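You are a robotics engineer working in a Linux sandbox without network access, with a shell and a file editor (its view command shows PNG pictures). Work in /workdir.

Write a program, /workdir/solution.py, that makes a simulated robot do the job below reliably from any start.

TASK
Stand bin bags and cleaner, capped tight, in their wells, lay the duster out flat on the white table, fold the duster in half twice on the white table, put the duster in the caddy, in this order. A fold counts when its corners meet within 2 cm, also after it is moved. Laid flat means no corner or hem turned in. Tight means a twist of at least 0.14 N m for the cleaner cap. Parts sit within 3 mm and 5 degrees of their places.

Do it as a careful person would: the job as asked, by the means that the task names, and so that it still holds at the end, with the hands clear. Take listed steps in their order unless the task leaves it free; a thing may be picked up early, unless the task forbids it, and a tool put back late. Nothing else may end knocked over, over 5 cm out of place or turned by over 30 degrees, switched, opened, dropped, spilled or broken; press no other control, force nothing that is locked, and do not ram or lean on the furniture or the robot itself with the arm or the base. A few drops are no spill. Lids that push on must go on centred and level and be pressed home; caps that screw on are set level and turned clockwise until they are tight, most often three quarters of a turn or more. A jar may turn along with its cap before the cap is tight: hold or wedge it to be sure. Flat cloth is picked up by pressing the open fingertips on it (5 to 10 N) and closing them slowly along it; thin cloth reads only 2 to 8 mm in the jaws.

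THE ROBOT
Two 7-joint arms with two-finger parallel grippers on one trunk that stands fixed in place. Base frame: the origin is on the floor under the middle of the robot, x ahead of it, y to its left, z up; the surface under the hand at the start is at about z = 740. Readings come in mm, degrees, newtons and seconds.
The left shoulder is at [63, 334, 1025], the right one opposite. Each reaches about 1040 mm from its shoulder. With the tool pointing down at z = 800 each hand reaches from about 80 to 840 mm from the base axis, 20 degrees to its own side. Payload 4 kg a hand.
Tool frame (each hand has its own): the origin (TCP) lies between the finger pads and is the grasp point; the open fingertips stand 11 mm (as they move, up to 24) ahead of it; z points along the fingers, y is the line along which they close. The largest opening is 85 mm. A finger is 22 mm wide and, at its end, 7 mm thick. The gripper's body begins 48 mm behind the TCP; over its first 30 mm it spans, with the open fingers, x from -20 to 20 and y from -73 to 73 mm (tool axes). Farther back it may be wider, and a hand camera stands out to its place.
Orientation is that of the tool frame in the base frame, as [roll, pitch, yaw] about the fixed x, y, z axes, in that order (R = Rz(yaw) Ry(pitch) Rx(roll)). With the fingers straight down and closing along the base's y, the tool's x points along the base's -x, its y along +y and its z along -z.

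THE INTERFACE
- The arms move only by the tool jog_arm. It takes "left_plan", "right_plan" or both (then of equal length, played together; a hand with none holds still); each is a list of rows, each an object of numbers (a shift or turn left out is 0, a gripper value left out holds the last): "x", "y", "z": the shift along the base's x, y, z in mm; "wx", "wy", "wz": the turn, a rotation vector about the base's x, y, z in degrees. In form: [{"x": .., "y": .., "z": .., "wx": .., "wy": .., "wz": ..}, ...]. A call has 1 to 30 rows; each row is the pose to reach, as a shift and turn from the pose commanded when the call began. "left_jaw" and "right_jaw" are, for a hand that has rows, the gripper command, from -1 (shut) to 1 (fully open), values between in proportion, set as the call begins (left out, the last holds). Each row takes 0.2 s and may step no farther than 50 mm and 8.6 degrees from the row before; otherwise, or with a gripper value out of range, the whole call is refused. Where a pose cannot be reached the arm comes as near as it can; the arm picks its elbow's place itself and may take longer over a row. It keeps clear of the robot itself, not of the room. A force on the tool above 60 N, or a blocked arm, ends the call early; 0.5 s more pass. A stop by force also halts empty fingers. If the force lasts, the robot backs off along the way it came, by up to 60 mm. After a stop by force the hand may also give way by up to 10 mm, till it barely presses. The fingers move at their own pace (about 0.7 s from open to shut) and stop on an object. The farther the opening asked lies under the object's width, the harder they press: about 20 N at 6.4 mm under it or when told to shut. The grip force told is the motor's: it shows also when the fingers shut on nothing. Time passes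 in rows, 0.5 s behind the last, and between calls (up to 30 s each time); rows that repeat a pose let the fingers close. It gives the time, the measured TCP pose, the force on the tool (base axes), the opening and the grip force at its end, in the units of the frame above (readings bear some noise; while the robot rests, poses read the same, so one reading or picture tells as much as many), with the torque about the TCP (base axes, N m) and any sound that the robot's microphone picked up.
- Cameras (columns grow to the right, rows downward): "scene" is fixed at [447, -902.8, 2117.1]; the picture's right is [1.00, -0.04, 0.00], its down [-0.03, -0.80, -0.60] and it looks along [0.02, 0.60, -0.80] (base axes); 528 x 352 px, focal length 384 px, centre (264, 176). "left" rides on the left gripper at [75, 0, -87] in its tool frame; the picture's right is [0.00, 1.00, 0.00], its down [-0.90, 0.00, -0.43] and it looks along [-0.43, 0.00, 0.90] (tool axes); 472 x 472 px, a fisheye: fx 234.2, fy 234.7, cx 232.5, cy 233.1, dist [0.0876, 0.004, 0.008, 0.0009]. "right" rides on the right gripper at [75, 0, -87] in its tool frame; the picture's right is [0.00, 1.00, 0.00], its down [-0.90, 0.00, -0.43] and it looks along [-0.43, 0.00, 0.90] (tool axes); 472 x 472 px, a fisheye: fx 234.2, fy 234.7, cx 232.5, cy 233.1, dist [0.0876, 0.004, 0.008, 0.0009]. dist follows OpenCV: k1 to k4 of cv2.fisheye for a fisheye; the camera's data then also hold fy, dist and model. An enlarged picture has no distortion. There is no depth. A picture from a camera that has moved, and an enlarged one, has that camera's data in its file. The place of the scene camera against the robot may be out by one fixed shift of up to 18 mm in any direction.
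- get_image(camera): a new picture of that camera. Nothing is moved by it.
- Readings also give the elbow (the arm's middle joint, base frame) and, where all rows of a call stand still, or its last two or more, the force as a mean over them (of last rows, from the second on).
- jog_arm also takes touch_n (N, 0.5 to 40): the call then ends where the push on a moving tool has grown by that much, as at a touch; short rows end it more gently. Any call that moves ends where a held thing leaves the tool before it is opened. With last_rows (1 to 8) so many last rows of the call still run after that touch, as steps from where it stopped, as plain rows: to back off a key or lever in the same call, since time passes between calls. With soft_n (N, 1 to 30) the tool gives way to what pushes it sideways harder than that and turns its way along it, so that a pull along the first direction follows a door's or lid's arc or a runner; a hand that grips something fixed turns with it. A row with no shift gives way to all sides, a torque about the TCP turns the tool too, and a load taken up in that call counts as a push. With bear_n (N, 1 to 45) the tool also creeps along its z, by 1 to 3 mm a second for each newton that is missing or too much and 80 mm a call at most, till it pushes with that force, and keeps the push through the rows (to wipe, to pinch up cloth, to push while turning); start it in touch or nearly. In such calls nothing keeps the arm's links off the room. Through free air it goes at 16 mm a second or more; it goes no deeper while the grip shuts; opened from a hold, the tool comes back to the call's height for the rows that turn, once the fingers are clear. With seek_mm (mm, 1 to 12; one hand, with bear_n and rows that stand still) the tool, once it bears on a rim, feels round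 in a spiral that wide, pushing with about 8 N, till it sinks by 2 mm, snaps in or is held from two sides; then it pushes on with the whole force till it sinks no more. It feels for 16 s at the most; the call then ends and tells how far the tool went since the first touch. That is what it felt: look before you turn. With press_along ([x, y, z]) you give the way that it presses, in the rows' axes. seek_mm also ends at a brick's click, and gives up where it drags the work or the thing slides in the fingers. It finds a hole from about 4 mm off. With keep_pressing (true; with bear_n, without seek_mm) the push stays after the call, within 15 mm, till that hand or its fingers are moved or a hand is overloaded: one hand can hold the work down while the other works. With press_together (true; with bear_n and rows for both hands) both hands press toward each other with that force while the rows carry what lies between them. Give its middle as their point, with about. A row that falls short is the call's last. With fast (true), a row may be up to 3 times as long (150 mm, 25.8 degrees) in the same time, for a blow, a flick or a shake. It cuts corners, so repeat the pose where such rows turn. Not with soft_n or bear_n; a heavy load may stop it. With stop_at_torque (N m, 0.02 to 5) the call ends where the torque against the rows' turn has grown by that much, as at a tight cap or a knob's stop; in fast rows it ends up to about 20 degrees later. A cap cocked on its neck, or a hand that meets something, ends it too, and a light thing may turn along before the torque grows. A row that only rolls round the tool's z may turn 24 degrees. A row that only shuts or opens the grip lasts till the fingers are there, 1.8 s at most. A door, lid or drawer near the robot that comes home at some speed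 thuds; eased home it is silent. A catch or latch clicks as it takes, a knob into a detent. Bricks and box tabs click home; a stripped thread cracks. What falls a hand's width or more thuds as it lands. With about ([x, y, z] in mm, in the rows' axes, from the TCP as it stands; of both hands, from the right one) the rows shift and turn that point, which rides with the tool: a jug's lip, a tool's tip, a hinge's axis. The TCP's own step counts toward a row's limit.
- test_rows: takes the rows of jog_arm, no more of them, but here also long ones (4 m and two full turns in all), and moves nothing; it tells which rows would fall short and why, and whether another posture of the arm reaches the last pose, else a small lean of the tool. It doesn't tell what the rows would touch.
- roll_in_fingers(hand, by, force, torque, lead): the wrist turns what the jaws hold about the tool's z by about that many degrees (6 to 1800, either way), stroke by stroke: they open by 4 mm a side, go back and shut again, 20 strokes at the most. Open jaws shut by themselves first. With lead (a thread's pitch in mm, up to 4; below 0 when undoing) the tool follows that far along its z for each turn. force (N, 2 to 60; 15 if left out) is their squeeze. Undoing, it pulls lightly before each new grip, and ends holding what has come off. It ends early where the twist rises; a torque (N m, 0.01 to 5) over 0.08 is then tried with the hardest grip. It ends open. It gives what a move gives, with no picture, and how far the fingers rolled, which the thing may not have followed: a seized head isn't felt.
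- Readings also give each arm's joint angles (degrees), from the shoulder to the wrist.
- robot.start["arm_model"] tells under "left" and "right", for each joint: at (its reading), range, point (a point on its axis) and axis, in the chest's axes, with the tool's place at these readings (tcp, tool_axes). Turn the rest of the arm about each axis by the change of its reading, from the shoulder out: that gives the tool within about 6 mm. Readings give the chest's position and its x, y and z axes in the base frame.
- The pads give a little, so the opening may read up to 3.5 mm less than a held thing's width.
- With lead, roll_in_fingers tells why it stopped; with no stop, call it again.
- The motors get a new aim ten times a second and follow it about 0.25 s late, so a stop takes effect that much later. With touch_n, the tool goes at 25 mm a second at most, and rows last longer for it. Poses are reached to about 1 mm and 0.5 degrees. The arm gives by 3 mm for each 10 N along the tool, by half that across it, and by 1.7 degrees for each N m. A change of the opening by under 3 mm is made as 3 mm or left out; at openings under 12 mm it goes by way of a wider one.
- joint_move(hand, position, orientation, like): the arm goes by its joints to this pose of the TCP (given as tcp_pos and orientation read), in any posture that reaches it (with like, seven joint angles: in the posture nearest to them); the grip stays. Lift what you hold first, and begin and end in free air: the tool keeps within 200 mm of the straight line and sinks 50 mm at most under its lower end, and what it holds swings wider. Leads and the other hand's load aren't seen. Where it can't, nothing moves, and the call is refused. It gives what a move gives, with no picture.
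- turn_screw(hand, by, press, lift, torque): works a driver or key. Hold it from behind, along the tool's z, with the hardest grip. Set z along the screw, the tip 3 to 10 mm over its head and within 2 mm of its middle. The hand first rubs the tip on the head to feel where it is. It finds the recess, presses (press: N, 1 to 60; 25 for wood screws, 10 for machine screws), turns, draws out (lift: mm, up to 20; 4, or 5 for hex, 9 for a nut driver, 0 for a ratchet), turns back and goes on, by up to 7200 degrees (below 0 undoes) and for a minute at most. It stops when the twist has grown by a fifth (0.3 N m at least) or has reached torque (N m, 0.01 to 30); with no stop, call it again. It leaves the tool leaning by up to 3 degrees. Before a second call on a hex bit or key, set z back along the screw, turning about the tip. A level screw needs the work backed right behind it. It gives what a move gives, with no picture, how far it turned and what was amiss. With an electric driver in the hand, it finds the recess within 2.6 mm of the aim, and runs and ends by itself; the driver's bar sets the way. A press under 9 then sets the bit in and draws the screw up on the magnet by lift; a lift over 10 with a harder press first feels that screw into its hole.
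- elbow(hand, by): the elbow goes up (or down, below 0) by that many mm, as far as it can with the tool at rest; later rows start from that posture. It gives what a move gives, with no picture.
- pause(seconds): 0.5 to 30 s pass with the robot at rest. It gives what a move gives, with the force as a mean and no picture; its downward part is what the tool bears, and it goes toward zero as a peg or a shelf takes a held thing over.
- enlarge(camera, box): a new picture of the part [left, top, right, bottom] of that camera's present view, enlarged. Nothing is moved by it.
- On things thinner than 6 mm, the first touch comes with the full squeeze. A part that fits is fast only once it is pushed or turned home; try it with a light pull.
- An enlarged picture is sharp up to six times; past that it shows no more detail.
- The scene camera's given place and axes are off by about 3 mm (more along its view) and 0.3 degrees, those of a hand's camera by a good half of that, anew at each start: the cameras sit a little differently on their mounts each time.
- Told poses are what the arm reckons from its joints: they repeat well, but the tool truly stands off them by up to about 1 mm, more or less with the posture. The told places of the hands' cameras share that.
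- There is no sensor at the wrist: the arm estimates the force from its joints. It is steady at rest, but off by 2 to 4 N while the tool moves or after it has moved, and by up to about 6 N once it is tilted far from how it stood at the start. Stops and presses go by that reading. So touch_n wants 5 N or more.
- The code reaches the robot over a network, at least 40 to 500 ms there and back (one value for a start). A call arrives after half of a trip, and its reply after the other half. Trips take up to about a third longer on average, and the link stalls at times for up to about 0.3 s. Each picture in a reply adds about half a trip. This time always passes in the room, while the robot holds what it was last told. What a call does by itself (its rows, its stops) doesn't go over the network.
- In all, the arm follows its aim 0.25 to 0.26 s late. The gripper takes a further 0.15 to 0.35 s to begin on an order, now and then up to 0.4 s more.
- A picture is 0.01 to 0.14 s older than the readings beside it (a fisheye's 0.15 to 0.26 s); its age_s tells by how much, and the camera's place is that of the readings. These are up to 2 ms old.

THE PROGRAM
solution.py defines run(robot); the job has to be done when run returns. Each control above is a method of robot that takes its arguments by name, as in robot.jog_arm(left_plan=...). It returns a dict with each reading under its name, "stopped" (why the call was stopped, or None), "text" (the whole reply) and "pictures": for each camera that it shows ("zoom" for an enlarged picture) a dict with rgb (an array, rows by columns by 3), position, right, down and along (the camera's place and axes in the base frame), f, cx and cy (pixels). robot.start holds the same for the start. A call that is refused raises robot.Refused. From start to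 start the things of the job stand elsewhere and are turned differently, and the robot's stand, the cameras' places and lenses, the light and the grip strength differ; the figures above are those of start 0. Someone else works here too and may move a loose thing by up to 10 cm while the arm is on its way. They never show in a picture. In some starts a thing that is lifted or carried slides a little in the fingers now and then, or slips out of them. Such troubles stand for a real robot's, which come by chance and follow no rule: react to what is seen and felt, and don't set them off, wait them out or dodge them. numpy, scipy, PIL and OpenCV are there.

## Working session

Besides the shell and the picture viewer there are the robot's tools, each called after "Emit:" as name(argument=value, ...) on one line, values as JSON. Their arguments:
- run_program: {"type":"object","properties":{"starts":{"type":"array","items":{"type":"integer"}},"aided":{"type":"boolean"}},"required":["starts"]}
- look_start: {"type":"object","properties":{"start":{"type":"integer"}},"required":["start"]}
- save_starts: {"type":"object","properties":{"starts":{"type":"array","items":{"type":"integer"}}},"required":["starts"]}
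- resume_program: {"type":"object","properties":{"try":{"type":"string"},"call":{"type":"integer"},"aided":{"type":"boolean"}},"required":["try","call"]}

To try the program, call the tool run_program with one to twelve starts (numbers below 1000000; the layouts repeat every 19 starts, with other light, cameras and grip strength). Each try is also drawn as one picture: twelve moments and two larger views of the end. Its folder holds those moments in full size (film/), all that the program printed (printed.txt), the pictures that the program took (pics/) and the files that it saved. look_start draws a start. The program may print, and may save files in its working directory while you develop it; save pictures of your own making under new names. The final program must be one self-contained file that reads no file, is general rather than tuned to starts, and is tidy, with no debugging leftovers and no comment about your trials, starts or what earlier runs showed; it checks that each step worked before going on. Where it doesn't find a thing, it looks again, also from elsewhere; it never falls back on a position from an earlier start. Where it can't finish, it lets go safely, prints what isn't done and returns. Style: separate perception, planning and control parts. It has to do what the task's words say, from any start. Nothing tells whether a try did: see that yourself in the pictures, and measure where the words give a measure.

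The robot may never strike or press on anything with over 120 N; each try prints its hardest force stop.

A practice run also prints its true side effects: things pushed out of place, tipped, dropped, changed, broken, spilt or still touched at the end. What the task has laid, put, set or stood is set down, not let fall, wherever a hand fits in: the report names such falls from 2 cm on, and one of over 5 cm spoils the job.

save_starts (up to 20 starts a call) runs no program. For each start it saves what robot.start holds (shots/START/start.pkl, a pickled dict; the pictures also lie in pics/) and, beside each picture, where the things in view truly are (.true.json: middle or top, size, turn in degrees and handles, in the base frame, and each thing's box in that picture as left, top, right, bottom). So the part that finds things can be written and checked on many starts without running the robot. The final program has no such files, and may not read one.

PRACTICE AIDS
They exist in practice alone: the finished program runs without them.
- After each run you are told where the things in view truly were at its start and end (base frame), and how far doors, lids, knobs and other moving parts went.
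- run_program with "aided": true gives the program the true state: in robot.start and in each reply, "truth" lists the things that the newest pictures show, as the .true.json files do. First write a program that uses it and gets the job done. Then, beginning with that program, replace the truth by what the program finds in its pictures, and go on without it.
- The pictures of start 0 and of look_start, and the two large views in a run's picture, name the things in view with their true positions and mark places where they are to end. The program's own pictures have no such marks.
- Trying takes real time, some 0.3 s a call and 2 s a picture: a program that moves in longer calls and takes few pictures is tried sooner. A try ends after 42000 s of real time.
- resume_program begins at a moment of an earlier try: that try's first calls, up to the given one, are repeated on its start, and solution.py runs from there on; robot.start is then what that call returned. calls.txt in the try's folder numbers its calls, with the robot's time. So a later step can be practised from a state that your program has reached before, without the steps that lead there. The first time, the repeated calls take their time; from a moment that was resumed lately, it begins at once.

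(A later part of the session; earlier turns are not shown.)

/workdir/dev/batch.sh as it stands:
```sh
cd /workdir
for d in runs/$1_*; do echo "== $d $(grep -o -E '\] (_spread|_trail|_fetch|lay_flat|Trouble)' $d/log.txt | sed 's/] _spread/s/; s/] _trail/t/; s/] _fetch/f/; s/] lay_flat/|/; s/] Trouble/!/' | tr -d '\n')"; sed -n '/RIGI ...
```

Emit:
run_program(starts=[49,57,58,59,60,61,62,63,64,66,67,69], aided=true)

```text
start 49: the program ran to its end; ended at 1549 s after 774 calls; force stops 0; side effects: none; picture: runs/088_start49/film.png
truly, at the start (base frame, mm): cleaner bottle middle [415.0, -430.0, 810.0], turned -95.0 degrees; bin bag roll middle [433.0, -127.0, 800.0], turned -112.0 degrees; cleaner cap middle [438.0, -348.0, 750.0], turned -4.0 degrees; duster middle [609.0, 323.0, 760.0], its own corners [[480.0, 370.0, 750.0], [571.0, 235.0, 746.0], [595.0, 259.0, 793.0], [688.0, 455.0, 743.0]], 34% lying open; white table top [640.0, -10.0, 740.0], turned -90.0 degrees; caddy top [620.0, -280.0, 744.0], turned -90.0 degrees; caddy middle [620.0, -320.0, 762.0], turned -90.0 degrees
truly, at the end (base frame, mm): cleaner bottle middle [670.0, -432.0, 814.0], turned 139.0 degrees; bin bag roll middle [565.0, -433.0, 804.0], turned 131.0 degrees; cleaner cap middle [670.0, -432.0, 881.0], turned -144.0 degrees; duster middle [625.0, -283.0, 759.0], its own corners [[564.0, -207.0, 751.0], [560.0, -210.0, 756.0], [559.0, -219.0, 763.0], [569.0, -219.0, 747.0]], 25% lying open; white table top [640.0, -10.0, 740.0], turned -90.0 degrees; caddy top [620.0, -280.0, 744.0], turned -90.0 degrees; caddy middle [620.0, -320.0, 762.0], turned -90.0 degrees

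start 57: the program ran to its end; ended at 2312 s after 1323 calls; force stops 0; side effects: none; picture: runs/088_start57/film.png
truly, at the start (base frame, mm): cleaner bottle middle [416.0, -391.0, 810.0], turned 164.0 degrees; bin bag roll middle [462.0, -20.0, 800.0], turned -177.0 degrees; cleaner cap middle [428.0, -115.0, 750.0], turned 123.0 degrees; duster middle [631.0, 436.0, 761.0], its own corners [[515.0, 394.0, 761.0], [624.0, 346.0, 748.0], [640.0, 396.0, 794.0], [670.0, 582.0, 743.0]], 31% lying open; white table top [640.0, 90.0, 740.0], turned -90.0 degrees; caddy top [620.0, -180.0, 744.0], turned -90.0 degrees; caddy middle [620.0, -220.0, 762.0], turned -90.0 degrees
truly, at the end (base frame, mm): cleaner bottle middle [670.0, -332.0, 814.0], turned 28.0 degrees; bin bag roll middle [565.0, -331.0, 804.0], turned 48.0 degrees; cleaner cap middle [670.0, -332.0, 881.0], turned -43.0 degrees; duster middle [501.0, 492.0, 753.0], its own corners [[569.0, 418.0, 759.0], [572.0, 433.0, 762.0], [566.0, 428.0, 745.0], [571.0, 424.0, 750.0]], 27% lying open; white table top [640.0, 90.0, 740.0], turned -90.0 degrees; caddy top [620.0, -180.0, 744.0], turned -90.0 degrees; caddy middle [620.0, -220.0, 762.0], turned -90.0 degrees; rag middle [570.0, -679.0, 752.0], its own corners [[525.0, -614.0, 743.0], [520.0, -625.0, 749.0], [498.0, -630.0, 743.0], [512.0, -619.0, 758.0]], 31% lying open

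start 58: the program ran to its end; ended at 1942 s after 1113 calls; force stops 0; side effects: none; picture: runs/088_start58/film.png
truly, at the start (base frame, mm): cleaner bottle middle [336.0, -506.0, 810.0], turned 162.0 degrees; bin bag roll middle [316.0, -121.0, 800.0], turned 118.0 degrees; cleaner cap middle [328.0, -227.0, 750.0], turned -66.0 degrees; duster middle [458.0, 269.0, 761.0], its own corners [[342.0, 227.0, 769.0], [454.0, 181.0, 748.0], [472.0, 230.0, 788.0], [485.0, 421.0, 743.0]], 31% lying open; white table top [540.0, -60.0, 740.0], turned -90.0 degrees; caddy top [520.0, -330.0, 744.0], turned -90.0 degrees; caddy middle [520.0, -370.0, 762.0], turned -90.0 degrees
truly, at the end (base frame, mm): cleaner bottle middle [570.0, -483.0, 814.0], turned 39.0 degrees; bin bag roll middle [466.0, -483.0, 804.0], turned -17.0 degrees; cleaner cap middle [570.0, -483.0, 881.0], turned 158.0 degrees; duster middle [497.0, 337.0, 753.0], its own corners [[562.0, 267.0, 766.0], [566.0, 275.0, 743.0], [563.0, 267.0, 746.0], [563.0, 260.0, 755.0]], 28% lying open; white table top [540.0, -60.0, 740.0], turned -90.0 degrees; caddy top [520.0, -330.0, 744.0], turned -90.0 degrees; caddy middle [520.0, -370.0, 762.0], turned -90.0 degrees
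truly, parts that move: door lever turns from 0 (shut) to 40 (open) degrees: -0 at the start, -0 to -0 on the way, -0 at the end

start 59: the program ran to its end; ended at 911 s after 435 calls; force stops 0; side effects: none; picture: runs/088_start59/film.png
truly, at the start (base frame, mm): cleaner bottle middle [352.0, -329.0, 810.0], turned -67.0 degrees; bin bag roll middle [316.0, -453.0, 800.0], turned 58.0 degrees; cleaner cap middle [359.0, -180.0, 750.0], turned 40.0 degrees; duster middle [439.0, 295.0, 760.0], its own corners [[356.0, 382.0, 752.0], [387.0, 206.0, 746.0], [418.0, 232.0, 792.0], [533.0, 409.0, 743.0]], 34% lying open; white table top [540.0, 40.0, 740.0], turned -90.0 degrees; caddy top [520.0, -230.0, 744.0], turned -90.0 degrees; caddy middle [520.0, -270.0, 762.0], turned -90.0 degrees
truly, at the end (base frame, mm): cleaner bottle middle [570.0, -382.0, 814.0], turned 158.0 degrees; bin bag roll middle [464.0, -382.0, 804.0], turned -1.0 degrees; cleaner cap middle [570.0, -382.0, 881.0], turned -95.0 degrees; duster middle [522.0, -229.0, 759.0], its own corners [[457.0, -151.0, 753.0], [454.0, -157.0, 758.0], [455.0, -165.0, 764.0], [464.0, -165.0, 747.0]], 27% lying open; white table top [540.0, 40.0, 740.0], turned -90.0 degrees; caddy top [520.0, -230.0, 744.0], turned -90.0 degrees; caddy middle [520.0, -270.0, 762.0], turned -90.0 degrees; order thirteen bag middle [660.0, -700.0, 868.0], turned -87.0 degrees; rag middle [470.0, -729.0, 752.0], its own corners [[425.0, -664.0, 743.0], [420.0, -675.0, 749.0], [398.0, -680.0, 743.0], [412.0, -669.0, 758.0]], 31% lying open
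truly, parts that move: door lever turns from 0 (shut) to 40 (open) degrees: -0 at the start, -0 to -0 on the way, -0 at the end

start 60: the program ran to its end; ended at 915 s after 460 calls; force stops 0; side effects: none; picture: runs/088_start60/film.png
truly, at the start (base frame, mm): cleaner bottle middle [306.0, -490.0, 810.0], turned -30.0 degrees; bin bag roll middle [300.0, -104.0, 800.0], turned 133.0 degrees; cleaner cap middle [272.0, -233.0, 750.0], turned 137.0 degrees; duster middle [369.0, 335.0, 761.0], its own corners [[269.0, 266.0, 758.0], [385.0, 249.0, 749.0], [390.0, 304.0, 790.0], [366.0, 487.0, 743.0]], 32% lying open; white table top [490.0, 40.0, 740.0], turned -90.0 degrees; caddy top [470.0, -230.0, 744.0], turned -90.0 degrees; caddy middle [470.0, -270.0, 762.0], turned -90.0 degrees
truly, at the end (base frame, mm): cleaner bottle middle [521.0, -381.0, 814.0], turned -166.0 degrees; bin bag roll middle [415.0, -381.0, 804.0], turned -2.0 degrees; cleaner cap middle [521.0, -381.0, 881.0], turned -30.0 degrees; duster middle [471.0, -233.0, 759.0], its own corners [[403.0, -157.0, 754.0], [401.0, -165.0, 759.0], [404.0, -167.0, 765.0], [411.0, -170.0, 747.0]], 26% lying open; white table top [490.0, 40.0, 740.0], turned -90.0 degrees; caddy top [470.0, -230.0, 744.0], turned -90.0 degrees; caddy middle [470.0, -270.0, 762.0], turned -90.0 degrees; order thirteen bag middle [610.0, -700.0, 868.0], turned -87.0 degrees; rag middle [420.0, -729.0, 752.0], its own corners [[375.0, -664.0, 743.0], [370.0, -675.0, 749.0], [348.0, -680.0, 743.0], [362.0, -669.0, 758.0]], 31% lying open

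start 61: the program ran to its end; ended at 1190 s after 599 calls; force stops 0; side effects: none; picture: runs/088_start61/film.png
truly, at the start (base frame, mm): cleaner bottle middle [441.0, -301.0, 810.0], turned -83.0 degrees; bin bag roll middle [455.0, -72.0, 800.0], turned -163.0 degrees; cleaner cap middle [479.0, -210.0, 750.0], turned 174.0 degrees; duster middle [691.0, 376.0, 760.0], its own corners [[586.0, 439.0, 751.0], [661.0, 276.0, 745.0], [685.0, 309.0, 791.0], [766.0, 504.0, 743.0]], 33% lying open; white table top [690.0, 40.0, 740.0], turned -90.0 degrees; caddy top [670.0, -230.0, 744.0], turned -90.0 degrees; caddy middle [670.0, -270.0, 762.0], turned -90.0 degrees
truly, at the end (base frame, mm): cleaner bottle middle [715.0, -383.0, 814.0], turned 155.0 degrees; bin bag roll middle [611.0, -381.0, 804.0], turned 7.0 degrees; cleaner cap middle [715.0, -383.0, 881.0], turned 37.0 degrees; duster middle [670.0, -232.0, 758.0], its own corners [[603.0, -172.0, 772.0], [604.0, -166.0, 747.0], [606.0, -156.0, 750.0], [605.0, -158.0, 769.0]], 26% lying open; white table top [690.0, 40.0, 740.0], turned -90.0 degrees; caddy top [668.0, -230.0, 744.0], turned -91.0 degrees; caddy middle [667.0, -270.0, 762.0], turned -91.0 degrees
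truly, parts that move: door lever turns from 0 (shut) to 40 (open) degrees: -0 at the start, -0 to -0 on the way, -0 at the end

start 62: the program ran to its end; ended at 849 s after 489 calls; force stops 0; side effects: none; picture: runs/088_start62/film.png
truly, at the start (base frame, mm): cleaner bottle middle [438.0, -538.0, 810.0], turned -85.0 degrees; bin bag roll middle [459.0, -314.0, 800.0], turned -133.0 degrees; cleaner cap middle [410.0, -116.0, 750.0], turned -6.0 degrees; duster middle [589.0, 292.0, 761.0], its own corners [[483.0, 233.0, 760.0], [598.0, 205.0, 748.0], [610.0, 256.0, 786.0], [594.0, 445.0, 743.0]], 31% lying open; white table top [640.0, -60.0, 740.0], turned -90.0 degrees; caddy top [620.0, -330.0, 744.0], turned -90.0 degrees; caddy middle [620.0, -370.0, 762.0], turned -90.0 degrees
truly, at the end (base frame, mm): cleaner bottle middle [670.0, -482.0, 814.0], turned 169.0 degrees; bin bag roll middle [565.0, -481.0, 804.0], turned 137.0 degrees; cleaner cap middle [670.0, -482.0, 881.0], turned -143.0 degrees; duster middle [619.0, -329.0, 757.0], its own corners [[553.0, -254.0, 758.0], [551.0, -264.0, 749.0], [552.0, -265.0, 777.0], [553.0, -255.0, 770.0]], 27% lying open; white table top [640.0, -60.0, 740.0], turned -90.0 degrees; caddy top [620.0, -330.0, 744.0], turned -90.0 degrees; caddy middle [620.0, -370.0, 762.0], turned -90.0 degrees

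start 63: the program ran to its end; ended at 1142 s after 541 calls; force stops 0; side effects: none; picture: runs/088_start63/film.png
truly, at the start (base frame, mm): cleaner bottle middle [465.0, -279.0, 810.0], turned -141.0 degrees; bin bag roll middle [503.0, -60.0, 800.0], turned 11.0 degrees; cleaner cap middle [614.0, -504.0, 750.0], turned 117.0 degrees; duster middle [602.0, 275.0, 761.0], its own corners [[485.0, 328.0, 746.0], [567.0, 188.0, 746.0], [575.0, 216.0, 805.0], [674.0, 410.0, 745.0]], 32% lying open; white table top [690.0, 40.0, 740.0], turned -90.0 degrees; caddy top [670.0, -230.0, 744.0], turned -90.0 degrees; caddy middle [670.0, -270.0, 762.0], turned -90.0 degrees
truly, at the end (base frame, mm): cleaner bottle middle [721.0, -382.0, 814.0], turned 100.0 degrees; bin bag roll middle [616.0, -382.0, 804.0], turned -113.0 degrees; cleaner cap middle [721.0, -382.0, 881.0], turned 58.0 degrees; duster middle [669.0, -232.0, 757.0], its own corners [[598.0, -160.0, 767.0], [601.0, -165.0, 747.0], [603.0, -173.0, 782.0], [602.0, -163.0, 774.0]], 26% lying open; white table top [690.0, 40.0, 740.0], turned -90.0 degrees; caddy top [670.0, -230.0, 744.0], turned -90.0 degrees; caddy middle [670.0, -270.0, 762.0], turned -90.0 degrees

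start 64: the program ran to its end; ended at 1779 s after 1016 calls; force stops 0; side effects: none; picture: runs/088_start64/film.png
truly, at the start (base frame, mm): cleaner bottle middle [335.0, -418.0, 810.0], turned -114.0 degrees; bin bag roll middle [322.0, -544.0, 800.0], turned -122.0 degrees; cleaner cap middle [288.0, -191.0, 750.0], turned 10.0 degrees; duster middle [534.0, 286.0, 759.0], its own corners [[409.0, 329.0, 746.0], [502.0, 195.0, 746.0], [526.0, 220.0, 791.0], [599.0, 426.0, 743.0]], 33% lying open; white table top [540.0, -60.0, 740.0], turned -90.0 degrees; caddy top [520.0, -330.0, 744.0], turned -90.0 degrees; rag middle [471.0, -829.0, 752.0], its own corners [[425.0, -764.0, 743.0], [420.0, -775.0, 749.0], [398.0, -780.0, 743.0], [413.0, -769.0, 758.0]], 31% lying open; order thirteen bag middle [660.0, -800.0, 868.0], turned -87.0 degrees; order fifteen bag middle [660.0, -925.0, 868.0], turned -85.0 degrees
truly, at the end (base frame, mm): cleaner bottle middle [570.0, -483.0, 814.0], turned 122.0 degrees; bin bag roll middle [464.0, -483.0, 804.0], turned -166.0 degrees; cleaner cap middle [570.0, -483.0, 881.0], turned -172.0 degrees; duster middle [498.0, 345.0, 754.0], its own corners [[570.0, 278.0, 746.0], [567.0, 266.0, 758.0], [560.0, 276.0, 764.0], [568.0, 288.0, 743.0]], 27% lying open; white table top [540.0, -60.0, 740.0], turned -90.0 degrees; caddy top [520.0, -330.0, 744.0], turned -90.0 degrees; caddy middle [520.0, -370.0, 762.0], turned -90.0 degrees
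truly, parts that move: door lever turns from 0 (shut) to 40 (open) degrees: -0 at the start, -0 to -0 on the way, -0 at the end

start 66: the program ran to its end; ended at 794 s after 427 calls; force stops 0; side effects: none; picture: runs/088_start66/film.png
truly, at the start (base frame, mm): cleaner bottle middle [403.0, -579.0, 810.0], turned 79.0 degrees; bin bag roll middle [461.0, -120.0, 800.0], turned 59.0 degrees; cleaner cap middle [396.0, -468.0, 750.0], turned 100.0 degrees; duster middle [528.0, 334.0, 760.0], its own corners [[417.0, 393.0, 757.0], [498.0, 238.0, 746.0], [514.0, 267.0, 793.0], [601.0, 467.0, 743.0]], 33% lying open; white table top [590.0, -60.0, 740.0], turned -90.0 degrees; caddy top [570.0, -330.0, 744.0], turned -90.0 degrees; caddy middle [570.0, -370.0, 762.0], turned -90.0 degrees
truly, at the end (base frame, mm): cleaner bottle middle [620.0, -482.0, 814.0], turned -42.0 degrees; bin bag roll middle [515.0, -482.0, 804.0], turned -61.0 degrees; cleaner cap middle [620.0, -482.0, 881.0], turned -50.0 degrees; duster middle [570.0, -332.0, 760.0], its own corners [[512.0, -253.0, 749.0], [508.0, -261.0, 760.0], [507.0, -268.0, 766.0], [513.0, -266.0, 747.0]], 26% lying open; white table top [590.0, -60.0, 740.0], turned -90.0 degrees; caddy top [570.0, -330.0, 744.0], turned -90.0 degrees; caddy middle [570.0, -370.0, 762.0], turned -90.0 degrees

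start 67: the program ran to its end; ended at 2226 s after 1197 calls; force stops 0; side effects: none; picture: runs/088_start67/film.png
truly, at the start (base frame, mm): cleaner bottle middle [284.0, -452.0, 810.0], turned 132.0 degrees; bin bag roll middle [322.0, -329.0, 800.0], turned 83.0 degrees; cleaner cap middle [278.0, -383.0, 750.0], turned -91.0 degrees; duster middle [409.0, 298.0, 760.0], its own corners [[290.0, 342.0, 756.0], [389.0, 195.0, 745.0], [408.0, 231.0, 793.0], [471.0, 434.0, 743.0]], 33% lying open; white table top [490.0, -60.0, 740.0], turned -90.0 degrees; caddy top [470.0, -330.0, 744.0], turned -90.0 degrees; caddy middle [470.0, -370.0, 762.0], turned -90.0 degrees
truly, at the end (base frame, mm): cleaner bottle middle [521.0, -482.0, 814.0], turned 11.0 degrees; bin bag roll middle [414.0, -482.0, 804.0], turned -8.0 degrees; cleaner cap middle [521.0, -482.0, 881.0], turned 161.0 degrees; duster middle [471.0, -330.0, 760.0], its own corners [[409.0, -254.0, 764.0], [405.0, -270.0, 768.0], [414.0, -257.0, 749.0], [407.0, -252.0, 752.0]], 27% lying open; white table top [490.0, -60.0, 740.0], turned -90.0 degrees; caddy top [470.0, -330.0, 744.0], turned -90.0 degrees; caddy middle [470.0, -370.0, 762.0], turned -90.0 degrees; door lever middle [822.0, 662.0, 1021.0], turned to -0.0 degrees (shut 0.0, open 40.0)
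truly, parts that move: door lever turns from 0 (shut) to 40 (open) degrees: -0 at the start, -0 to -0 on the way, -0 at the end

start 69: the program ran to its end; ended at 2028 s after 1100 calls; force stops 0; side effects: none; picture: runs/088_start69/film.png
truly, at the start (base frame, mm): cleaner bottle middle [398.0, -343.0, 810.0], turned -108.0 degrees; bin bag roll middle [400.0, -181.0, 800.0], turned -63.0 degrees; cleaner cap middle [348.0, -13.0, 750.0], turned -37.0 degrees; duster middle [587.0, 367.0, 760.0], its own corners [[500.0, 451.0, 756.0], [538.0, 276.0, 745.0], [567.0, 303.0, 794.0], [682.0, 480.0, 743.0]], 34% lying open; white table top [590.0, 90.0, 740.0], turned -90.0 degrees; caddy top [570.0, -180.0, 744.0], turned -90.0 degrees; caddy middle [570.0, -220.0, 762.0], turned -90.0 degrees
truly, at the end (base frame, mm): cleaner bottle middle [619.0, -332.0, 814.0], turned 116.0 degrees; bin bag roll middle [514.0, -332.0, 804.0], turned 177.0 degrees; cleaner cap middle [619.0, -332.0, 881.0], turned 127.0 degrees; duster middle [498.0, 491.0, 754.0], its own corners [[566.0, 416.0, 763.0], [569.0, 422.0, 749.0], [558.0, 422.0, 743.0], [570.0, 434.0, 768.0]], 26% lying open; white table top [590.0, 90.0, 740.0], turned -90.0 degrees; caddy top [570.0, -180.0, 744.0], turned -90.0 degrees; caddy middle [570.0, -220.0, 762.0], turned -90.0 degrees; rag middle [520.0, -679.0, 752.0], its own corners [[475.0, -614.0, 743.0], [470.0, -625.0, 749.0], [448.0, -630.0, 743.0], [462.0, -619.0, 758.0]], 31% lying open; order thirteen bag middle [710.0, -650.0, 868.0], turned -87.0 degrees
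```

```bash
cd /workdir; cat > dev/batch2.py <<'E'
import sys,glob,re
for d in sorted(glob.glob(f'/workdir/runs/{sys.argv[1]}_*')):
    L=[l for l in open(d+'/log.txt').read().split('\n') if l.startswith('[')]
    out=d[-7:]+' '
    for l in L:
        b=l.split('] ',1)[1]
        if 'RAISED' in b: continue
        if b.startswith('_spread'): out+='s'
        elif b.startswith('_trail'): out+='t'
        elif b.startswith('_fetch'): out+='f'
        elif b.startswith('smooth'): out+=' a%s b%s'%re.search(r'a (\S+) b (\S+)',b).groups(); first=True
        elif b.startswith('clamp (0'): out+=' CLAMP!'
        elif b.startswith('inspect'): last=re.sub(r',z-?\d+| c[14] \[.*|\(0,0,z\d+\) |left |right |spread ','',b.split('|| ')[1])
        elif 'about' in b:
            out+=f" | {last} ~{re.search(r'about (.*?) mm',b).group(1)}"+(' X\n        ' if 'Trouble' in b or 'Stopped' in b else '')
        elif b.startswith(('Trouble','Stopped','Traceback','REFUSED')): out+=f' [{l.split()[0][1:]} {b[9:70]}] '
        elif b.startswith('END'): out+=' END '+l.split('] ')[0].split()[2]
    print(out)
E
python3 dev/batch2.py 088
```

```text
start49  [79 the fingers did not close on the cleaner cap.] ttttttttttttss a13 b19 | (5,-6) (5,-9) ~9 | (4,-10) (0,-13) (1,-7) 13 top 38 ~9 | (-5,12) (-9,9) (-10,0) 13 top 45 ~12 END r=2212
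start57 ttsssss a18 b23 | (-4,-6) (-5,-6) ~9 | (-5,-6) (-8,-10) (-3,2) 13 top 32 ~17 | (6,7) (11,10) (0,-8) 21 top 39 ~22 X
        ftttts a21 b24 | (-4,-6) (-5,-2) ~8 | (-5,-3) (-9,-15) (1,5) 22 top 36 ~25 X
        tsstttttttttttsss a23 b27 | (2,-6) (5,-4) ~5 | (5,-4) (3,-10) (6,5) 15 top 31 ~19 X
         END r=4250
start58 tss a17 b24 | (-3,-7) (-7,-7) ~9 | (-5,-7) (-11,-15) (-4,-10) 19 top 40 ~15 | (7,5) (16,10) (9,2) 19 top 45 ~18 X
        fttsss a18 b24 | (6,-7) (2,-7) ~8 | (2,-7) (-1,-12) (3,5) 17 top 39 ~20 X
        tttt [757 the duster is not between the fingers.]  [775 the duster is not between the fingers.] ttttttss a17 b20 | (0,-9) (-4,-8) ~10 | (-3,-8) (-3,-15) (-4,-8) 15 top 28 ~26 X
         END r=3394
start59 ttss a18 b20 | (6,-7) (3,-8) ~15 | (4,-9) (3,-10) (1,-6) 10 top 33 ~9 | (-7,14) (-10,8) (-9,0) 16 top 44 ~12 END r=1344
start60 tttss a19 b24 | (5,-8) (2,-9) ~12 | (4,-9) (5,-5) (0,-10) 10 top 37 ~14 | (-8,13) (-10,5) (-7,3) 15 top 45 ~9 END r=1356
start61  [48 the bin bag roll did not go down into the small well.] tttttttss a15 b20 | (6,-11) (1,-9) ~12 | (2,-9) (-1,-10) (-3,-1) 10 top 29 ~14 | (2,10) (1,8) (-1,-6) 16 top 41 ~16 END r=1782
start62 ttttts a13 b18 | (0,-7) (4,-5) ~7 | (2,-7) (3,-6) (4,-3) 7 top 34 ~10 | (2,10) (2,9) (1,-1) 11 top 37 ~15 END r=1315
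start63 ttttttss a9 b20 | (4,-4) (4,-9) ~7 | (4,-8) (2,-5) (0,1) 10 top 35 ~6 | (-3,5) (1,2) (2,-8) 14 top 42 ~13 END r=1638
start64 ttsss a21 b23 | (1,-5) (3,-3) ~4 | (3,-3) (-3,-6) (-1,6) 12 top 38 ~12 | (-3,5) (3,9) (-4,-8) 18 top 40 ~18 X
        fttttttss a22 b29 | (6,-12) (2,-12) ~15 CLAMP! CLAMP! | (3,-12) (1,-21) (-3,-20) 21 top 36 ~23 X
        ttss a15 b22 | (6,-8) (2,-11) ~12 CLAMP! | (2,-10) (-1,-22) (-8,-12) 22 top 35 ~19 X
         END r=3065
start66 ttss a20 b26 | (4,-10) (1,-11) ~10 | (2,-12) (0,-10) (-2,-10) 12 top 36 ~10 | (-1,13) (-5,5) (-6,-2) 16 top 44 ~11 END r=1201
start67 ts a14 b18 | (3,-9) (1,-9) ~11 | (1,-9) (3,-4) (0,1) 10 top 36 ~11 | (-1,12) (-2,1) (-1,-9) 21 top 42 ~20 X
        fttsttttss a18 b23 | (-2,-2) (-3,-5) ~6 | (-3,-5) (-6,-8) (-3,3) 11 top 31 ~17 | (0,8) (5,9) (1,-6) 16 top 38 ~18 X
        ft [847 the duster is not between the fingers.]  [865 the duster is not between the fingers.] ttttsss a19 b21 | (-1,-3) (5,-4) ~7 | (5,-4) (3,-3) (5,11) 15 top 30 ~17 | (-7,5) (-5,3) (-9,-13) 18 top 39 ~18 X
         END r=3782
start69 ttttttss a20 b21 | (4,-8) (-6,-5) ~10 | (-4,-6) (-9,-12) (-11,-8) 15 top 34 ~17 | (7,12) (9,15) (12,7) 17 top 38 ~21 X
        fttt [654 the duster is not between the fingers.] tttss a17 b23 | (7,-8) (2,-8) ~14 | (2,-8) (0,-15) (-1,-6) 15 top 31 ~18 X
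        tttts a18 b22 | (2,-2) (10,0) ~5 | (11,0) (8,-6) (12,12) 18 top 34 ~24 X
         END r=3568
```

```bash
cd /workdir; cat > dev/trays.py <<'E'
import sys,glob,re,json,numpy as np,math
def order(C):
    m=C[:,:2].mean(0); a=[math.degrees(math.atan2(*(c[:2]-m)[::-1])) for c in C]
    return [int(np.argmin([abs((x-t+180)%360-180) for x in a])) for t in (135,-135,-45,45)]
ALL=[]
for b in sys.argv[1:]:
  for d in sorted(glob.glob(f'/workdir/runs/{b}_*')):
    L=open(d+'/log.txt').read().split('\n'); hist=[]
    for i,l in enumerate(L):
        m=re.search(r'# (\[\[.*?\]\])',l)
        if m: C=np.array(json.loads(m.group(1)),float); hist.append(C)
        if 'FLAT' in l: o=order(C); ids=[o[1],o[2],o[3],o[0]]
        if re.search(r"\] clamp \([1-9][\d.]+, '\(0",l):
            seq=[hist[-5],hist[-2],hist[-1]]+[np.array(json.loads(re.search(r'# (\[\[.*?\]\])',k).group(1)),float) for k in L[i:i+14] if '# [[' in k]
            k=[j for j,k in enumerate([k for k in L[i:i+14] if '# [[' in k]) if 'left_jaw=-0.15' in k][0]+3
            seq=np.array([c[ids] for c in seq[:3]+seq[k-1:k+3]]); rel=seq-seq[:,:1]; ALL.append(rel)
            print(d[-2:],re.search(r'\(([\d.]+)',l).group(1).rjust(4),' | '.join(' '.join(f'{c[0]:3.0f},{c[1]:3.0f}' for c in r[1:]) for r in rel[[0,2,3,4,6]]),'z',*(seq[-1,:,2]-744).astype(int),'d1',*(seq[-1,0,:2]-seq[4,0,:2]).astype(int))
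A=np.array(ALL); D=np.diff(A,axis=1)
for n,dm,ds in zip(('half','clamp','carry','open','slip','up'),D.mean(0),D.std(0)): print(n,dm[1:,:2].round(1).tolist(),ds[1:,:2].round(1).tolist())
E
python3 dev/trays.py 084 086 088; sh dev/batch.sh 084 | grep -E -A1 "smooth"
```

```text
42  9.9   6, 13   4, 21   4, 19 |   7, 15   5, 25   4, 23 |  10, 14   7, 23   5, 20 |  10, 14   8, 18   7, 15 |  11, 15   6, 19   3, 15 z 3 17 31 35 d1 -1 6
43  8.4  -3, 11  -4, 20   2, 12 |  -4, 15  -4, 24   2, 19 |  -4, 13   1, 22   3, 16 |  -3, 11  -1, 17   5,  8 |  -1, 14   2, 17   3,  5 z 3 5 16 34 d1 -2 9
54  8.8   6, 14   5, 21   0, 13 |   3, 22   2, 30  -3, 24 |   7, 20   2, 26  -2, 20 |   7, 20   6, 27   2, 14 |   9, 14   7, 17   0,  1 z 3 6 14 21 d1 0 23
38  8.8  -5,  7  -1, 16  -7, -1 |  -6, 13  -4, 23  -9,  7 |  -2, 12  -1, 19  -8,  5 |   0,  4   5, 10  -3, -6 |  -1,  7   5, 11  -4, -7 z 3 11 19 23 d1 -2 12
40 10.0  -7,  3 -10,  2  -7, -9 |  -6,  4  -9,  4  -7, -6 |  -4,  4  -8,  3  -8, -6 |  -5,  2  -8, -3  -8,-14 |  -7,  5 -11, -1 -13,-14 z 3 8 14 21 d1 2 11
40 10.0   1,  5   2,  8   3, -2 |   1,  7   1, 12   2,  2 |   4,  7   9,  9   4,  0 |   4,  5   5,  3   2, -7 |   2,  7   3,  4   0, -8 z 3 8 16 22 d1 -1 7
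41  9.4  -5,  7  -5, 10   0,  1 |  -8, 15  -8, 21   0, 14 |  -6, 13  -3, 18   2,  9 |  -6, 13  -5, 16   1,  2 |  -5, 10  -5, 12  -5, -3 z 5 13 22 38 d1 0 12
45  9.2  -3,  6  -4, 14  -3,  2 |  -4,  9  -5, 16  -4,  7 |  -3,  8  -3, 14  -4,  4 |  -4,  5  -5,  9  -4, -2 |  -8,  6  -8, 10  -8, -3 z 3 8 18 21 d1 2 7
45  8.8   1,  3   1, 18  -1, 10 |   0,  5   2, 22  -1, 17 |   6,  4   7, 18   2, 13 |   6,  3   9, 14   2,  4 |   3,  1   6, 12  -2, -1 z 4 9 23 27 d1 -1 11
46  9.6  -7,  7 -11, 14 -13, -1 | -10, 14 -15, 27 -19, 12 |  -6, 13  -9, 25 -16, 11 |  -8, 14 -10, 22 -14,  2 |  -4,  7  -9, 10 -16,-11 z 3 5 14 18 d1 5 22
46  9.2  -6,  1   3, 25  -1, 12 |  -6,  3   2, 26  -3, 19 |  -6,  2  10, 20   1, 15 |  -5, -2   6, 20   2,  3 |  -3,  2   9, 21  -1,  6 z 3 11 20 35 d1 -1 5
47  9.6  -9,  3  -6, 11  -5, -8 | -11, 12  -8, 21  -9,  4 |  -7, 12  -3, 18  -8,  2 |  -6,  5  -2, 11  -6, -8 |  -8,  3  -2,  9  -6,-11 z 11 26 33 34 d1 -4 10
47  8.9  -1,  9  -4, 24  -3, 10 |  -4, 13  -7, 30  -3, 18 |   2, 12   3, 26   1, 14 |   0, 10   1, 19   2,  5 |  -3,  7  -9, 17 -11,  1 z 3 6 22 40 d1 9 8
48 10.5  -7, -2   0,  9  -4,-14 |  -7,  0   0, 12  -6, -5 |  -7, -1   1,  8  -7, -6 |  -5, -3   4,  4  -2,-18 |  -7,  1   2,  8  -6,-14 z 3 9 18 27 d1 -3 11
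48  9.9   5, 10   5, 13   6,  6 |   4, 10   4, 18   5, 12 |   7,  7   5, 14   6,  8 |   5,  8   6, 10   6,  2 |   5, 11   5,  7   2, -3 z 3 6 15 23 d1 0 11
50  9.6  -5,  8  -8, 12  -6,  5 |  -9, 14 -10, 19  -8, 14 |  -6, 13  -3, 17  -3, 11 |  -6, 10  -5, 10  -3, -1 |  -5, 10  -6, 11  -7, -2 z 6 11 24 32 d1 -2 11
53  8.8  -4,  6  -3, 24  -2, 16 |  -7, 10  -4, 28  -3, 22 |  -5,  9   0, 23   1, 17 |  -3,  7   2, 16   3,  1 |  -4,  7   1, 18   1,  3 z 3 7 19 24 d1 -3 10
55 10.0  -5,  3  -2, 11  -5, -5 |  -6, 17  -3, 26  -8, 11 |  -2, 15   2, 23  -5,  9 |   4,  4  10,  8   2, -9 |   0,  4   4,  7  -3,-12 z 3 9 22 25 d1 -2 15
56 10.3  -7, 11  -7, 10  -8,  7 |  -8, 24  -9, 25  -6, 23 |  -3, 22  -5, 23  -3, 20 |   0, 15   1, 13   4,  5 |   1, 17   0, 11   0,  6 z 3 8 14 21 d1 -3 13
49  9.7  -4, 10  -6, 12  -5,  6 |  -6, 14  -8, 16  -7, 11 |   0, 13  -5, 14  -5,  8 |  -2, 11  -7, 10  -6,  3 |  -5, 12  -9,  9 -10,  0 z 3 7 12 19 d1 5 9
57  9.1   5,  6   8, 12   6, -1 |   4,  8   9, 15   4,  6 |   7,  6  12, 11   4,  3 |   6,  6  14, 10   7, -9 |   6,  7  11, 10   0, -8 z 4 8 21 32 d1 -1 11
58  9.4   3,  8   8, 15   3, 11 |   5, 11   9, 18   4, 16 |  10,  9  13, 15   6, 11 |   8,  5  17, 11  10,  5 |   7,  5  16, 10   9,  2 z 4 8 18 18 d1 1 13
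59  9.5  -6, 11  -8, 10  -6,  5 |  -7, 17  -8, 16  -6, 12 |  -4, 16  -8, 15  -4, 10 |  -7, 10 -10,  7  -7,  0 |  -7, 14 -10,  8  -9,  0 z 3 9 14 20 d1 1 9
60  8.8  -4, 11  -7,  9  -3, 10 |  -6, 16  -8, 14  -4, 16 |  -2, 14  -5, 11  -2, 13 |  -4,  9  -6,  4  -2,  6 |  -8, 13 -10,  5  -7,  3 z 3 10 15 21 d1 3 9
61 10.1  -1,  8  -4, 10  -2,  1 |  -2, 12  -4, 21  -2, 11 |   0, 11   0, 17   0,  8 |   0,  9   5,  7   4, -4 |   2, 10   1,  8  -1, -6 z 3 6 25 28 d1 -4 10
62  9.2  -2,  7  -4,  8  -5,  2 |  -2, 10  -3, 11  -5,  8 |   3,  9   2, 10  -3,  6 |   5,  6   5,  1   4, -5 |   2, 10   2,  9   1, -1 z 5 14 26 33 d1 -8 10
63  9.5  -6,  8  -5,  7  -3, -1 |  -5, 14  -2, 13  -2,  7 |   1, 11   5,  9   0,  4 |   0,  5   6, -1   6, -9 |  -3,  5   1,  2   2, -8 z 3 23 30 38 d1 -9 10
64  9.2  -4,  6   0,  8  -1, -3 |  -5, 13  -1, 20  -1, 10 |   1, 12   8, 17   1,  7 |  -1, 12   7, 14   2, -1 |  -3,  5   3,  9  -4, -8 z 5 9 20 26 d1 0 19
66  9.6  -1, 12  -5,  9  -2,  7 |   1, 12  -4, 14  -2, 11 |   3, 11  -3, 11   0,  8 |   2, 12  -1,  4   1, -1 |  -1, 13  -5,  5  -6, -2 z 3 5 16 22 d1 3 10
67 10.0  -3,  9  -4,  5  -2, -2 |  -3, 13  -5, 11  -1,  5 |   0, 11   0,  8  -1,  2 |   0,  9   0,  1  -1, -7 |  -1, 12  -2,  1  -1, -9 z 5 13 18 22 d1 -6 12
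67 10.0   4,  6   2, 11   3, -1 |   2,  9   3, 20   3, 10 |   4,  7   8, 16   7,  6 |   2,  9  11, 10  10, -5 |   0,  8   5,  9   1, -6 z 3 9 25 30 d1 1 13
67  9.6  -4,  4  -5,  2  -5,-10 |  -6, 10  -6, 10  -5,  0 |  -1,  9  -1,  8  -5, -1 |  -3,  6  -2,  2  -4,-13 |  -7,  5  -5,  3  -9,-13 z 5 8 20 24 d1 -2 12
69  9.2   3,  8   2, 12   7,  9 |  -1, 15   1, 22   5, 20 |   3, 14   4, 18   8, 15 |   4,  8   6, 13  10,  8 |   7, 12   9, 15  12,  7 z 3 5 10 18 d1 -5 8
half [[-0.2, 1.5], [-0.1, 2.4], [0.2, 2.5]] [[1.1, 2.2], [0.9, 2.5], [0.9, 2.4]]
clamp [[-1.0, 3.3], [-0.6, 4.2], [-1.1, 5.8]] [[1.3, 1.5], [1.1, 1.6], [1.3, 1.7]]
carry [[3.4, -1.3], [4.2, -3.1], [1.9, -3.0]] [[1.7, 0.7], [2.5, 1.2], [1.5, 1.2]]
open [[-0.2, -2.7], [0.9, -5.8], [2.0, -9.6]] [[1.9, 2.9], [2.9, 3.1], [2.6, 3.1]]
slip [[-0.9, 0.5], [-2.0, -0.4], [-3.8, -2.0]] [[2.2, 3.1], [2.7, 3.6], [2.7, 3.8]]
up [[0.0, 0.0], [0.0, 0.0], [0.0, 0.0]] [[0.0, 0.0], [0.0, 0.0], [0.0, 0.0]]
[313] smooth pred a 18 b 23 diag 395 424
[321] Trouble: the duster could not be carried all the way.
--
[373] smooth pred a 17 b 21 diag 395 423
[381] Trouble: the duster could not be carried all the way.
--
[348] smooth pred a 16 b 23 diag 397 425
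[371] 0.2 [153 307] 0.518 || left (2,-12) right (-8,-11)
--
[311] smooth pred a 16 b 23 diag 398 426
[334] -0.7 [157 308] 0.530 || left (11,-11) right (3,-12)
--
[318] smooth pred a 14 b 28 diag 395 425
[326] Trouble: the duster could not be carried all the way.
--
[320] smooth pred a 18 b 22 diag 397 425
[343] -0.6 [156 304] 0.516 || left (5,-8) right (3,-9)
--
[370] smooth pred a 19 b 24 diag 395 425
[378] Trouble: the duster could not be carried all the way.
--
[434] smooth pred a 15 b 19 diag 403 427
[457] 0.1 [156 301] 0.524 || left (6,-6) right (5,-8)
--
[365] smooth pred a 18 b 26 diag 393 425
[388] 0.0 [152 310] 0.518 || left (2,-12) right (-11,-12)
```

```bash
cd /workdir; grep -B9 "clamp (0" runs/088_start64/log.txt | grep -E "jog|clamp" | sed -E 's/ j=\[[^]]*\]//; s/ tz=[^ ]*//; s/ open=.*//' | cut -c1-230; echo; grep -E "^    c(3[3-9]|4[0-9]) " runs/088_start61/log.txt | sed -E 's/ j=\[[^]]*\]//; s/ tz=[^ ]*//; s/ #.*//' | cut -c1-260; echo;  grep -E "^    c(7[3-9]|8[0-9]) " runs/088_start49/log.txt | sed -E 's/ j=\[[^]]*\]//; s/ tz=[^ ]*//; s/ #.*//' | cut -c1-200
```

```text
    c765 t=1346.1 jog_arm  |l n=1 p=[415.9,418.5,1060.5] f=[1.3,-0.3,-0.6] o=85.1 g=0.1 # [[573,268,753],[563,564,745],[557,576,738],[570,279,743]]
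    c769 t=1350.0 jog_arm left_jaw=0.41 |l n=13 p=[471.5,608.3,751.4] f=[-0.5,-0.1,1.4] o=60.5 g=0.1 # [[573,268,753],[563,564,745],[557,576,738],[570,279,743]]
    c770 t=1353.2 jog_arm touch_n=10 |l n=7 p=[506.1,556.2,751.1] f=[0.1,0.1,1.9] o=60.5 g=0.0 # [[573,268,753],[563,564,745],[557,576,738],[570,279,743]]
    c771 t=1354.4 jog_arm left_jaw=-0.22 |l n=3 p=[500.6,564.4,755.5] f=[1.2,-2.0,1.4] o=33.1 g=0.1 # [[573,268,753],[563,562,748],[557,574,746],[570,279,743]]
    c772 t=1355.8 jog_arm left_jaw=-1.0 |l n=4 p=[499.4,566.6,757.2] f=[0.6,-2.4,4.1] o=14.5 g=27.1 # [[574,272,753],[561,567,748],[554,576,751],[571,283,743]]
    c773 t=1357.2 jog_arm left_jaw=-0.22 |l n=2 p=[499.5,566.6,756.1] f=[0.4,-1.5,1.9] o=33.1 g=0.0 # [[574,272,753],[562,566,747],[554,578,742],[571,283,743]]
    c774 t=1358.2 jog_arm  |l n=2 p=[471.4,609.0,751.1] f=[0.2,-1.9,2.3] o=33.1 g=0.2 # [[574,272,753],[562,567,745],[555,577,732],[571,283,743]]
[774 t=1358 r=2331] clamp (0, 'left (7,-10,z5) right (3,-11,z13) c4 [555. 577.] c1 [571. 283.]')
    c777 t=1363.7 jog_arm  |l n=1 p=[419.2,418.9,1061.0] f=[0.0,-0.5,-0.3] o=85.1 g=0.0 # [[574,272,753],[562,567,745],[555,577,731],[571,283,743]]
    c781 t=1367.6 jog_arm left_jaw=0.41 |l n=13 p=[459.4,608.1,750.7] f=[-0.3,-1.1,2.6] o=60.5 g=0.1 # [[574,272,753],[562,567,745],[555,577,731],[571,283,743]]
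    c782 t=1370.8 jog_arm touch_n=10 |l n=7 p=[494.1,556.0,751.3] f=[-1.1,-0.1,1.3] o=60.5 g=0.0 # [[574,272,753],[562,567,745],[555,577,731],[571,283,743]]
    c783 t=1372.8 jog_arm left_jaw=-0.22 |l n=3 p=[488.7,565.7,755.8] f=[-0.1,-1.3,0.9] o=33.1 g=0.0 # [[574,272,753],[563,566,748],[554,578,738],[571,283,743]]
    c784 t=1375.0 jog_arm left_jaw=-1.0 |l n=4 p=[487.8,565.9,757.6] f=[0.2,-2.3,4.6] o=14.0 g=26.0 # [[574,273,753],[558,568,751],[546,579,740],[571,284,743]]
    c785 t=1377.4 jog_arm left_jaw=-0.22 |l n=2 p=[488.0,565.5,758.7] f=[0.0,-1.9,0.7] o=32.9 g=0.1 # [[574,273,753],[562,569,746],[549,577,726],[571,284,743]]
    c786 t=1378.7 jog_arm  |l n=2 p=[459.0,608.9,748.1] f=[1.8,-0.3,0.1] o=32.9 g=0.1 # [[574,273,753],[563,569,744],[553,574,720],[571,284,743]]
[786 t=1379 r=2358] clamp (0, 'left (10,-5,z4) right (3,-11,z13) c4 [553. 574.] c1 [571. 284.]')
    c986 t=1727.6 jog_arm  |l n=1 p=[416.3,421.0,1060.6] f=[1.0,0.2,0.0] o=85.1 g=0.1 # [[569,270,747],[563,566,739],[558,575,734],[567,280,743]]
    c990 t=1731.5 jog_arm left_jaw=0.41 |l n=13 p=[474.5,608.4,751.3] f=[0.3,-0.3,1.9] o=60.5 g=0.1 # [[569,270,747],[563,566,739],[558,575,734],[567,280,743]]
    c991 t=1734.8 jog_arm touch_n=10 |l n=7 p=[507.9,556.2,751.5] f=[0.4,1.0,0.8] o=60.5 g=0.1 # [[569,270,747],[564,566,739],[558,575,734],[567,280,743]]
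    c992 t=1736.0 jog_arm left_jaw=-0.22 |l n=3 p=[502.1,565.5,755.2] f=[1.0,-0.2,0.5] o=33.1 g=0.1 # [[569,270,747],[563,566,745],[557,575,742],[567,280,743]]
    c993 t=1738.1 jog_arm left_jaw=-1.0 |l n=4 p=[502.2,566.3,757.1] f=[0.5,-1.1,3.5] o=16.8 g=26.9 # [[569,271,747],[561,569,751],[554,576,748],[567,281,743]]
    c994 t=1739.5 jog_arm left_jaw=-0.22 |l n=2 p=[502.0,566.2,756.1] f=[0.1,-1.2,1.3] o=33.1 g=0.1 # [[569,271,747],[561,568,744],[555,576,740],[567,281,743]]
    c995 t=1740.5 jog_arm  |l n=2 p=[474.2,609.2,751.7] f=[-0.3,-0.9,1.4] o=32.9 g=0.0 # [[569,271,747],[564,566,737],[557,574,729],[567,281,743]]
[995 t=1740 r=3018] clamp (0, 'left (7,-8,z-3) right (2,-10,z7) c4 [557. 574.] c1 [567. 281.]')

    c33 t=66.0 jog_arm right_jaw=0.46 |r n=8 p=[456.0,-72.0,894.4] f=[1.1,-0.4,-0.2] o=62.4 g=0.0
    c34 t=67.0 jog_arm  |r n=1 p=[455.9,-72.3,895.8] f=[1.1,-0.6,-0.1] o=62.4 g=0.0
    c35 t=68.0 jog_arm  |r n=1 p=[455.9,-71.9,894.7] f=[1.4,-0.4,-0.1] o=62.4 g=0.1
    c36 t=71.1 jog_arm touch_n=10 |r n=2 p=[454.9,-71.4,837.1] f=[0.3,0.8,0.0] o=61.9 g=0.1
    c37 t=73.0 jog_arm right_jaw=-1.0 |r n=3 p=[454.7,-71.7,838.1] f=[0.5,0.9,0.1] o=35.7 g=23.6
    c38 t=77.8 jog_arm  |r n=20 p=[615.5,-307.0,902.8] f=[-0.6,0.2,-1.2] o=35.7 g=23.1
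    c40 t=80.4 jog_arm  |r n=6 p=[615.5,-382.8,897.2] f=[0.4,-0.7,0.0] o=35.7 g=23.8
    c41 t=81.4 jog_arm  |r n=1 p=[614.5,-382.7,896.8] f=[0.9,-1.0,-0.2] o=35.7 g=24.2
    c42 t=82.4 jog_arm  |r n=1 p=[614.6,-382.7,896.5] f=[1.5,-0.4,-0.4] o=35.7 g=24.2
    c43 t=83.4 jog_arm  |r n=1 p=[615.7,-381.6,897.4] f=[1.8,-0.7,-1.0] o=35.7 g=23.7
    c44 t=86.5 jog_arm touch_n=7 |r n=19 p=[615.3,-381.7,872.3] f=[1.7,0.2,1.2] o=35.7 g=23.3 !! stopped in row 12 (right hand): the force on the tool changed by as much as was asked; the commanded pose now lies on the row's line, as far along as the tool got
    c45 t=88.0 jog_arm bear_n=6 |r n=3 p=[615.4,-381.7,872.3] f=[0.5,0.5,5.9] o=35.7 g=24.2
    c46 t=105.0 jog_arm bear_n=10 seek_mm=6 |r n=2 p=[609.4,-377.3,871.9] f=[-1.3,-9.0,9.9] o=35.7 g=24.4 !! the right tool went since the first touch: [-6.0, 4.4, -0.4]
    c47 t=106.5 jog_arm touch_n=7 |r n=10 p=[610.0,-377.1,871.7] f=[-1.1,0.4,1.6] o=35.7 g=23.5 !! stopped in row 4 (right hand): the force on the tool changed by as much as was asked; the commanded pose now lies on the row's line, as far along as the tool got
    c48 t=108.1 jog_arm bear_n=6 |r n=3 p=[610.2,-377.2,871.7] f=[-1.9,0.2,6.0] o=35.7 g=24.0
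    c49 t=109.5 jog_arm  |r n=3 p=[610.1,-376.7,957.0] f=[0.6,0.8,-1.4] o=35.7 g=23.6

    c73 t=145.8 jog_arm right_jaw=0.41 |r n=10 p=[439.0,-348.7,795.2] f=[-1.1,1.3,0.3] o=60.1 g=0.1
    c74 t=146.9 jog_arm  |r n=1 p=[440.3,-348.9,796.6] f=[-0.7,1.2,0.6] o=60.1 g=0.0
    c75 t=148.0 jog_arm  |r n=1 p=[438.4,-349.6,796.2] f=[1.1,2.7,-1.6] o=60.1 g=0.0
    c76 t=149.2 jog_arm  |r n=1 p=[438.8,-348.7,795.3] f=[-0.5,2.3,-0.1] o=60.1 g=0.1
    c77 t=151.2 jog_arm touch_n=10 |r n=1 p=[438.7,-348.6,766.0] f=[0.0,0.4,0.2] o=60.1 g=0.1
    c78 t=153.7 jog_arm right_jaw=-1.0 |r n=3 p=[438.9,-348.7,766.4] f=[0.0,0.4,0.0] o=0.0 g=20.8
    c79 t=155.8 jog_arm right_jaw=0.36 |r n=2 p=[438.9,-348.7,766.4] f=[0.0,0.4,0.2] o=57.5 g=0.0
    c80 t=158.3 jog_arm  |r n=7 p=[438.6,-348.9,960.1] f=[0.4,1.5,-1.8] o=57.5 g=0.1
    c81 t=161.2 jog_arm right_jaw=1.0 |r n=7 p=[364.0,-348.6,848.8] f=[-0.5,0.8,1.1] o=85.3 g=0.1
    c83 t=165.1 jog_arm right_jaw=1.0 |r n=12 p=[381.9,-397.3,848.8] f=[0.3,1.5,0.8] o=85.3 g=0.0
    c85 t=168.9 jog_arm right_jaw=1.0 |r n=11 p=[445.3,-532.6,972.6] f=[0.6,3.8,-0.6] o=85.3 g=0.0
    c88 t=172.4 jog_arm right_jaw=1.0 |r n=7 p=[444.2,-360.9,973.4] f=[0.8,0.4,-1.5] o=85.3 g=0.0
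```

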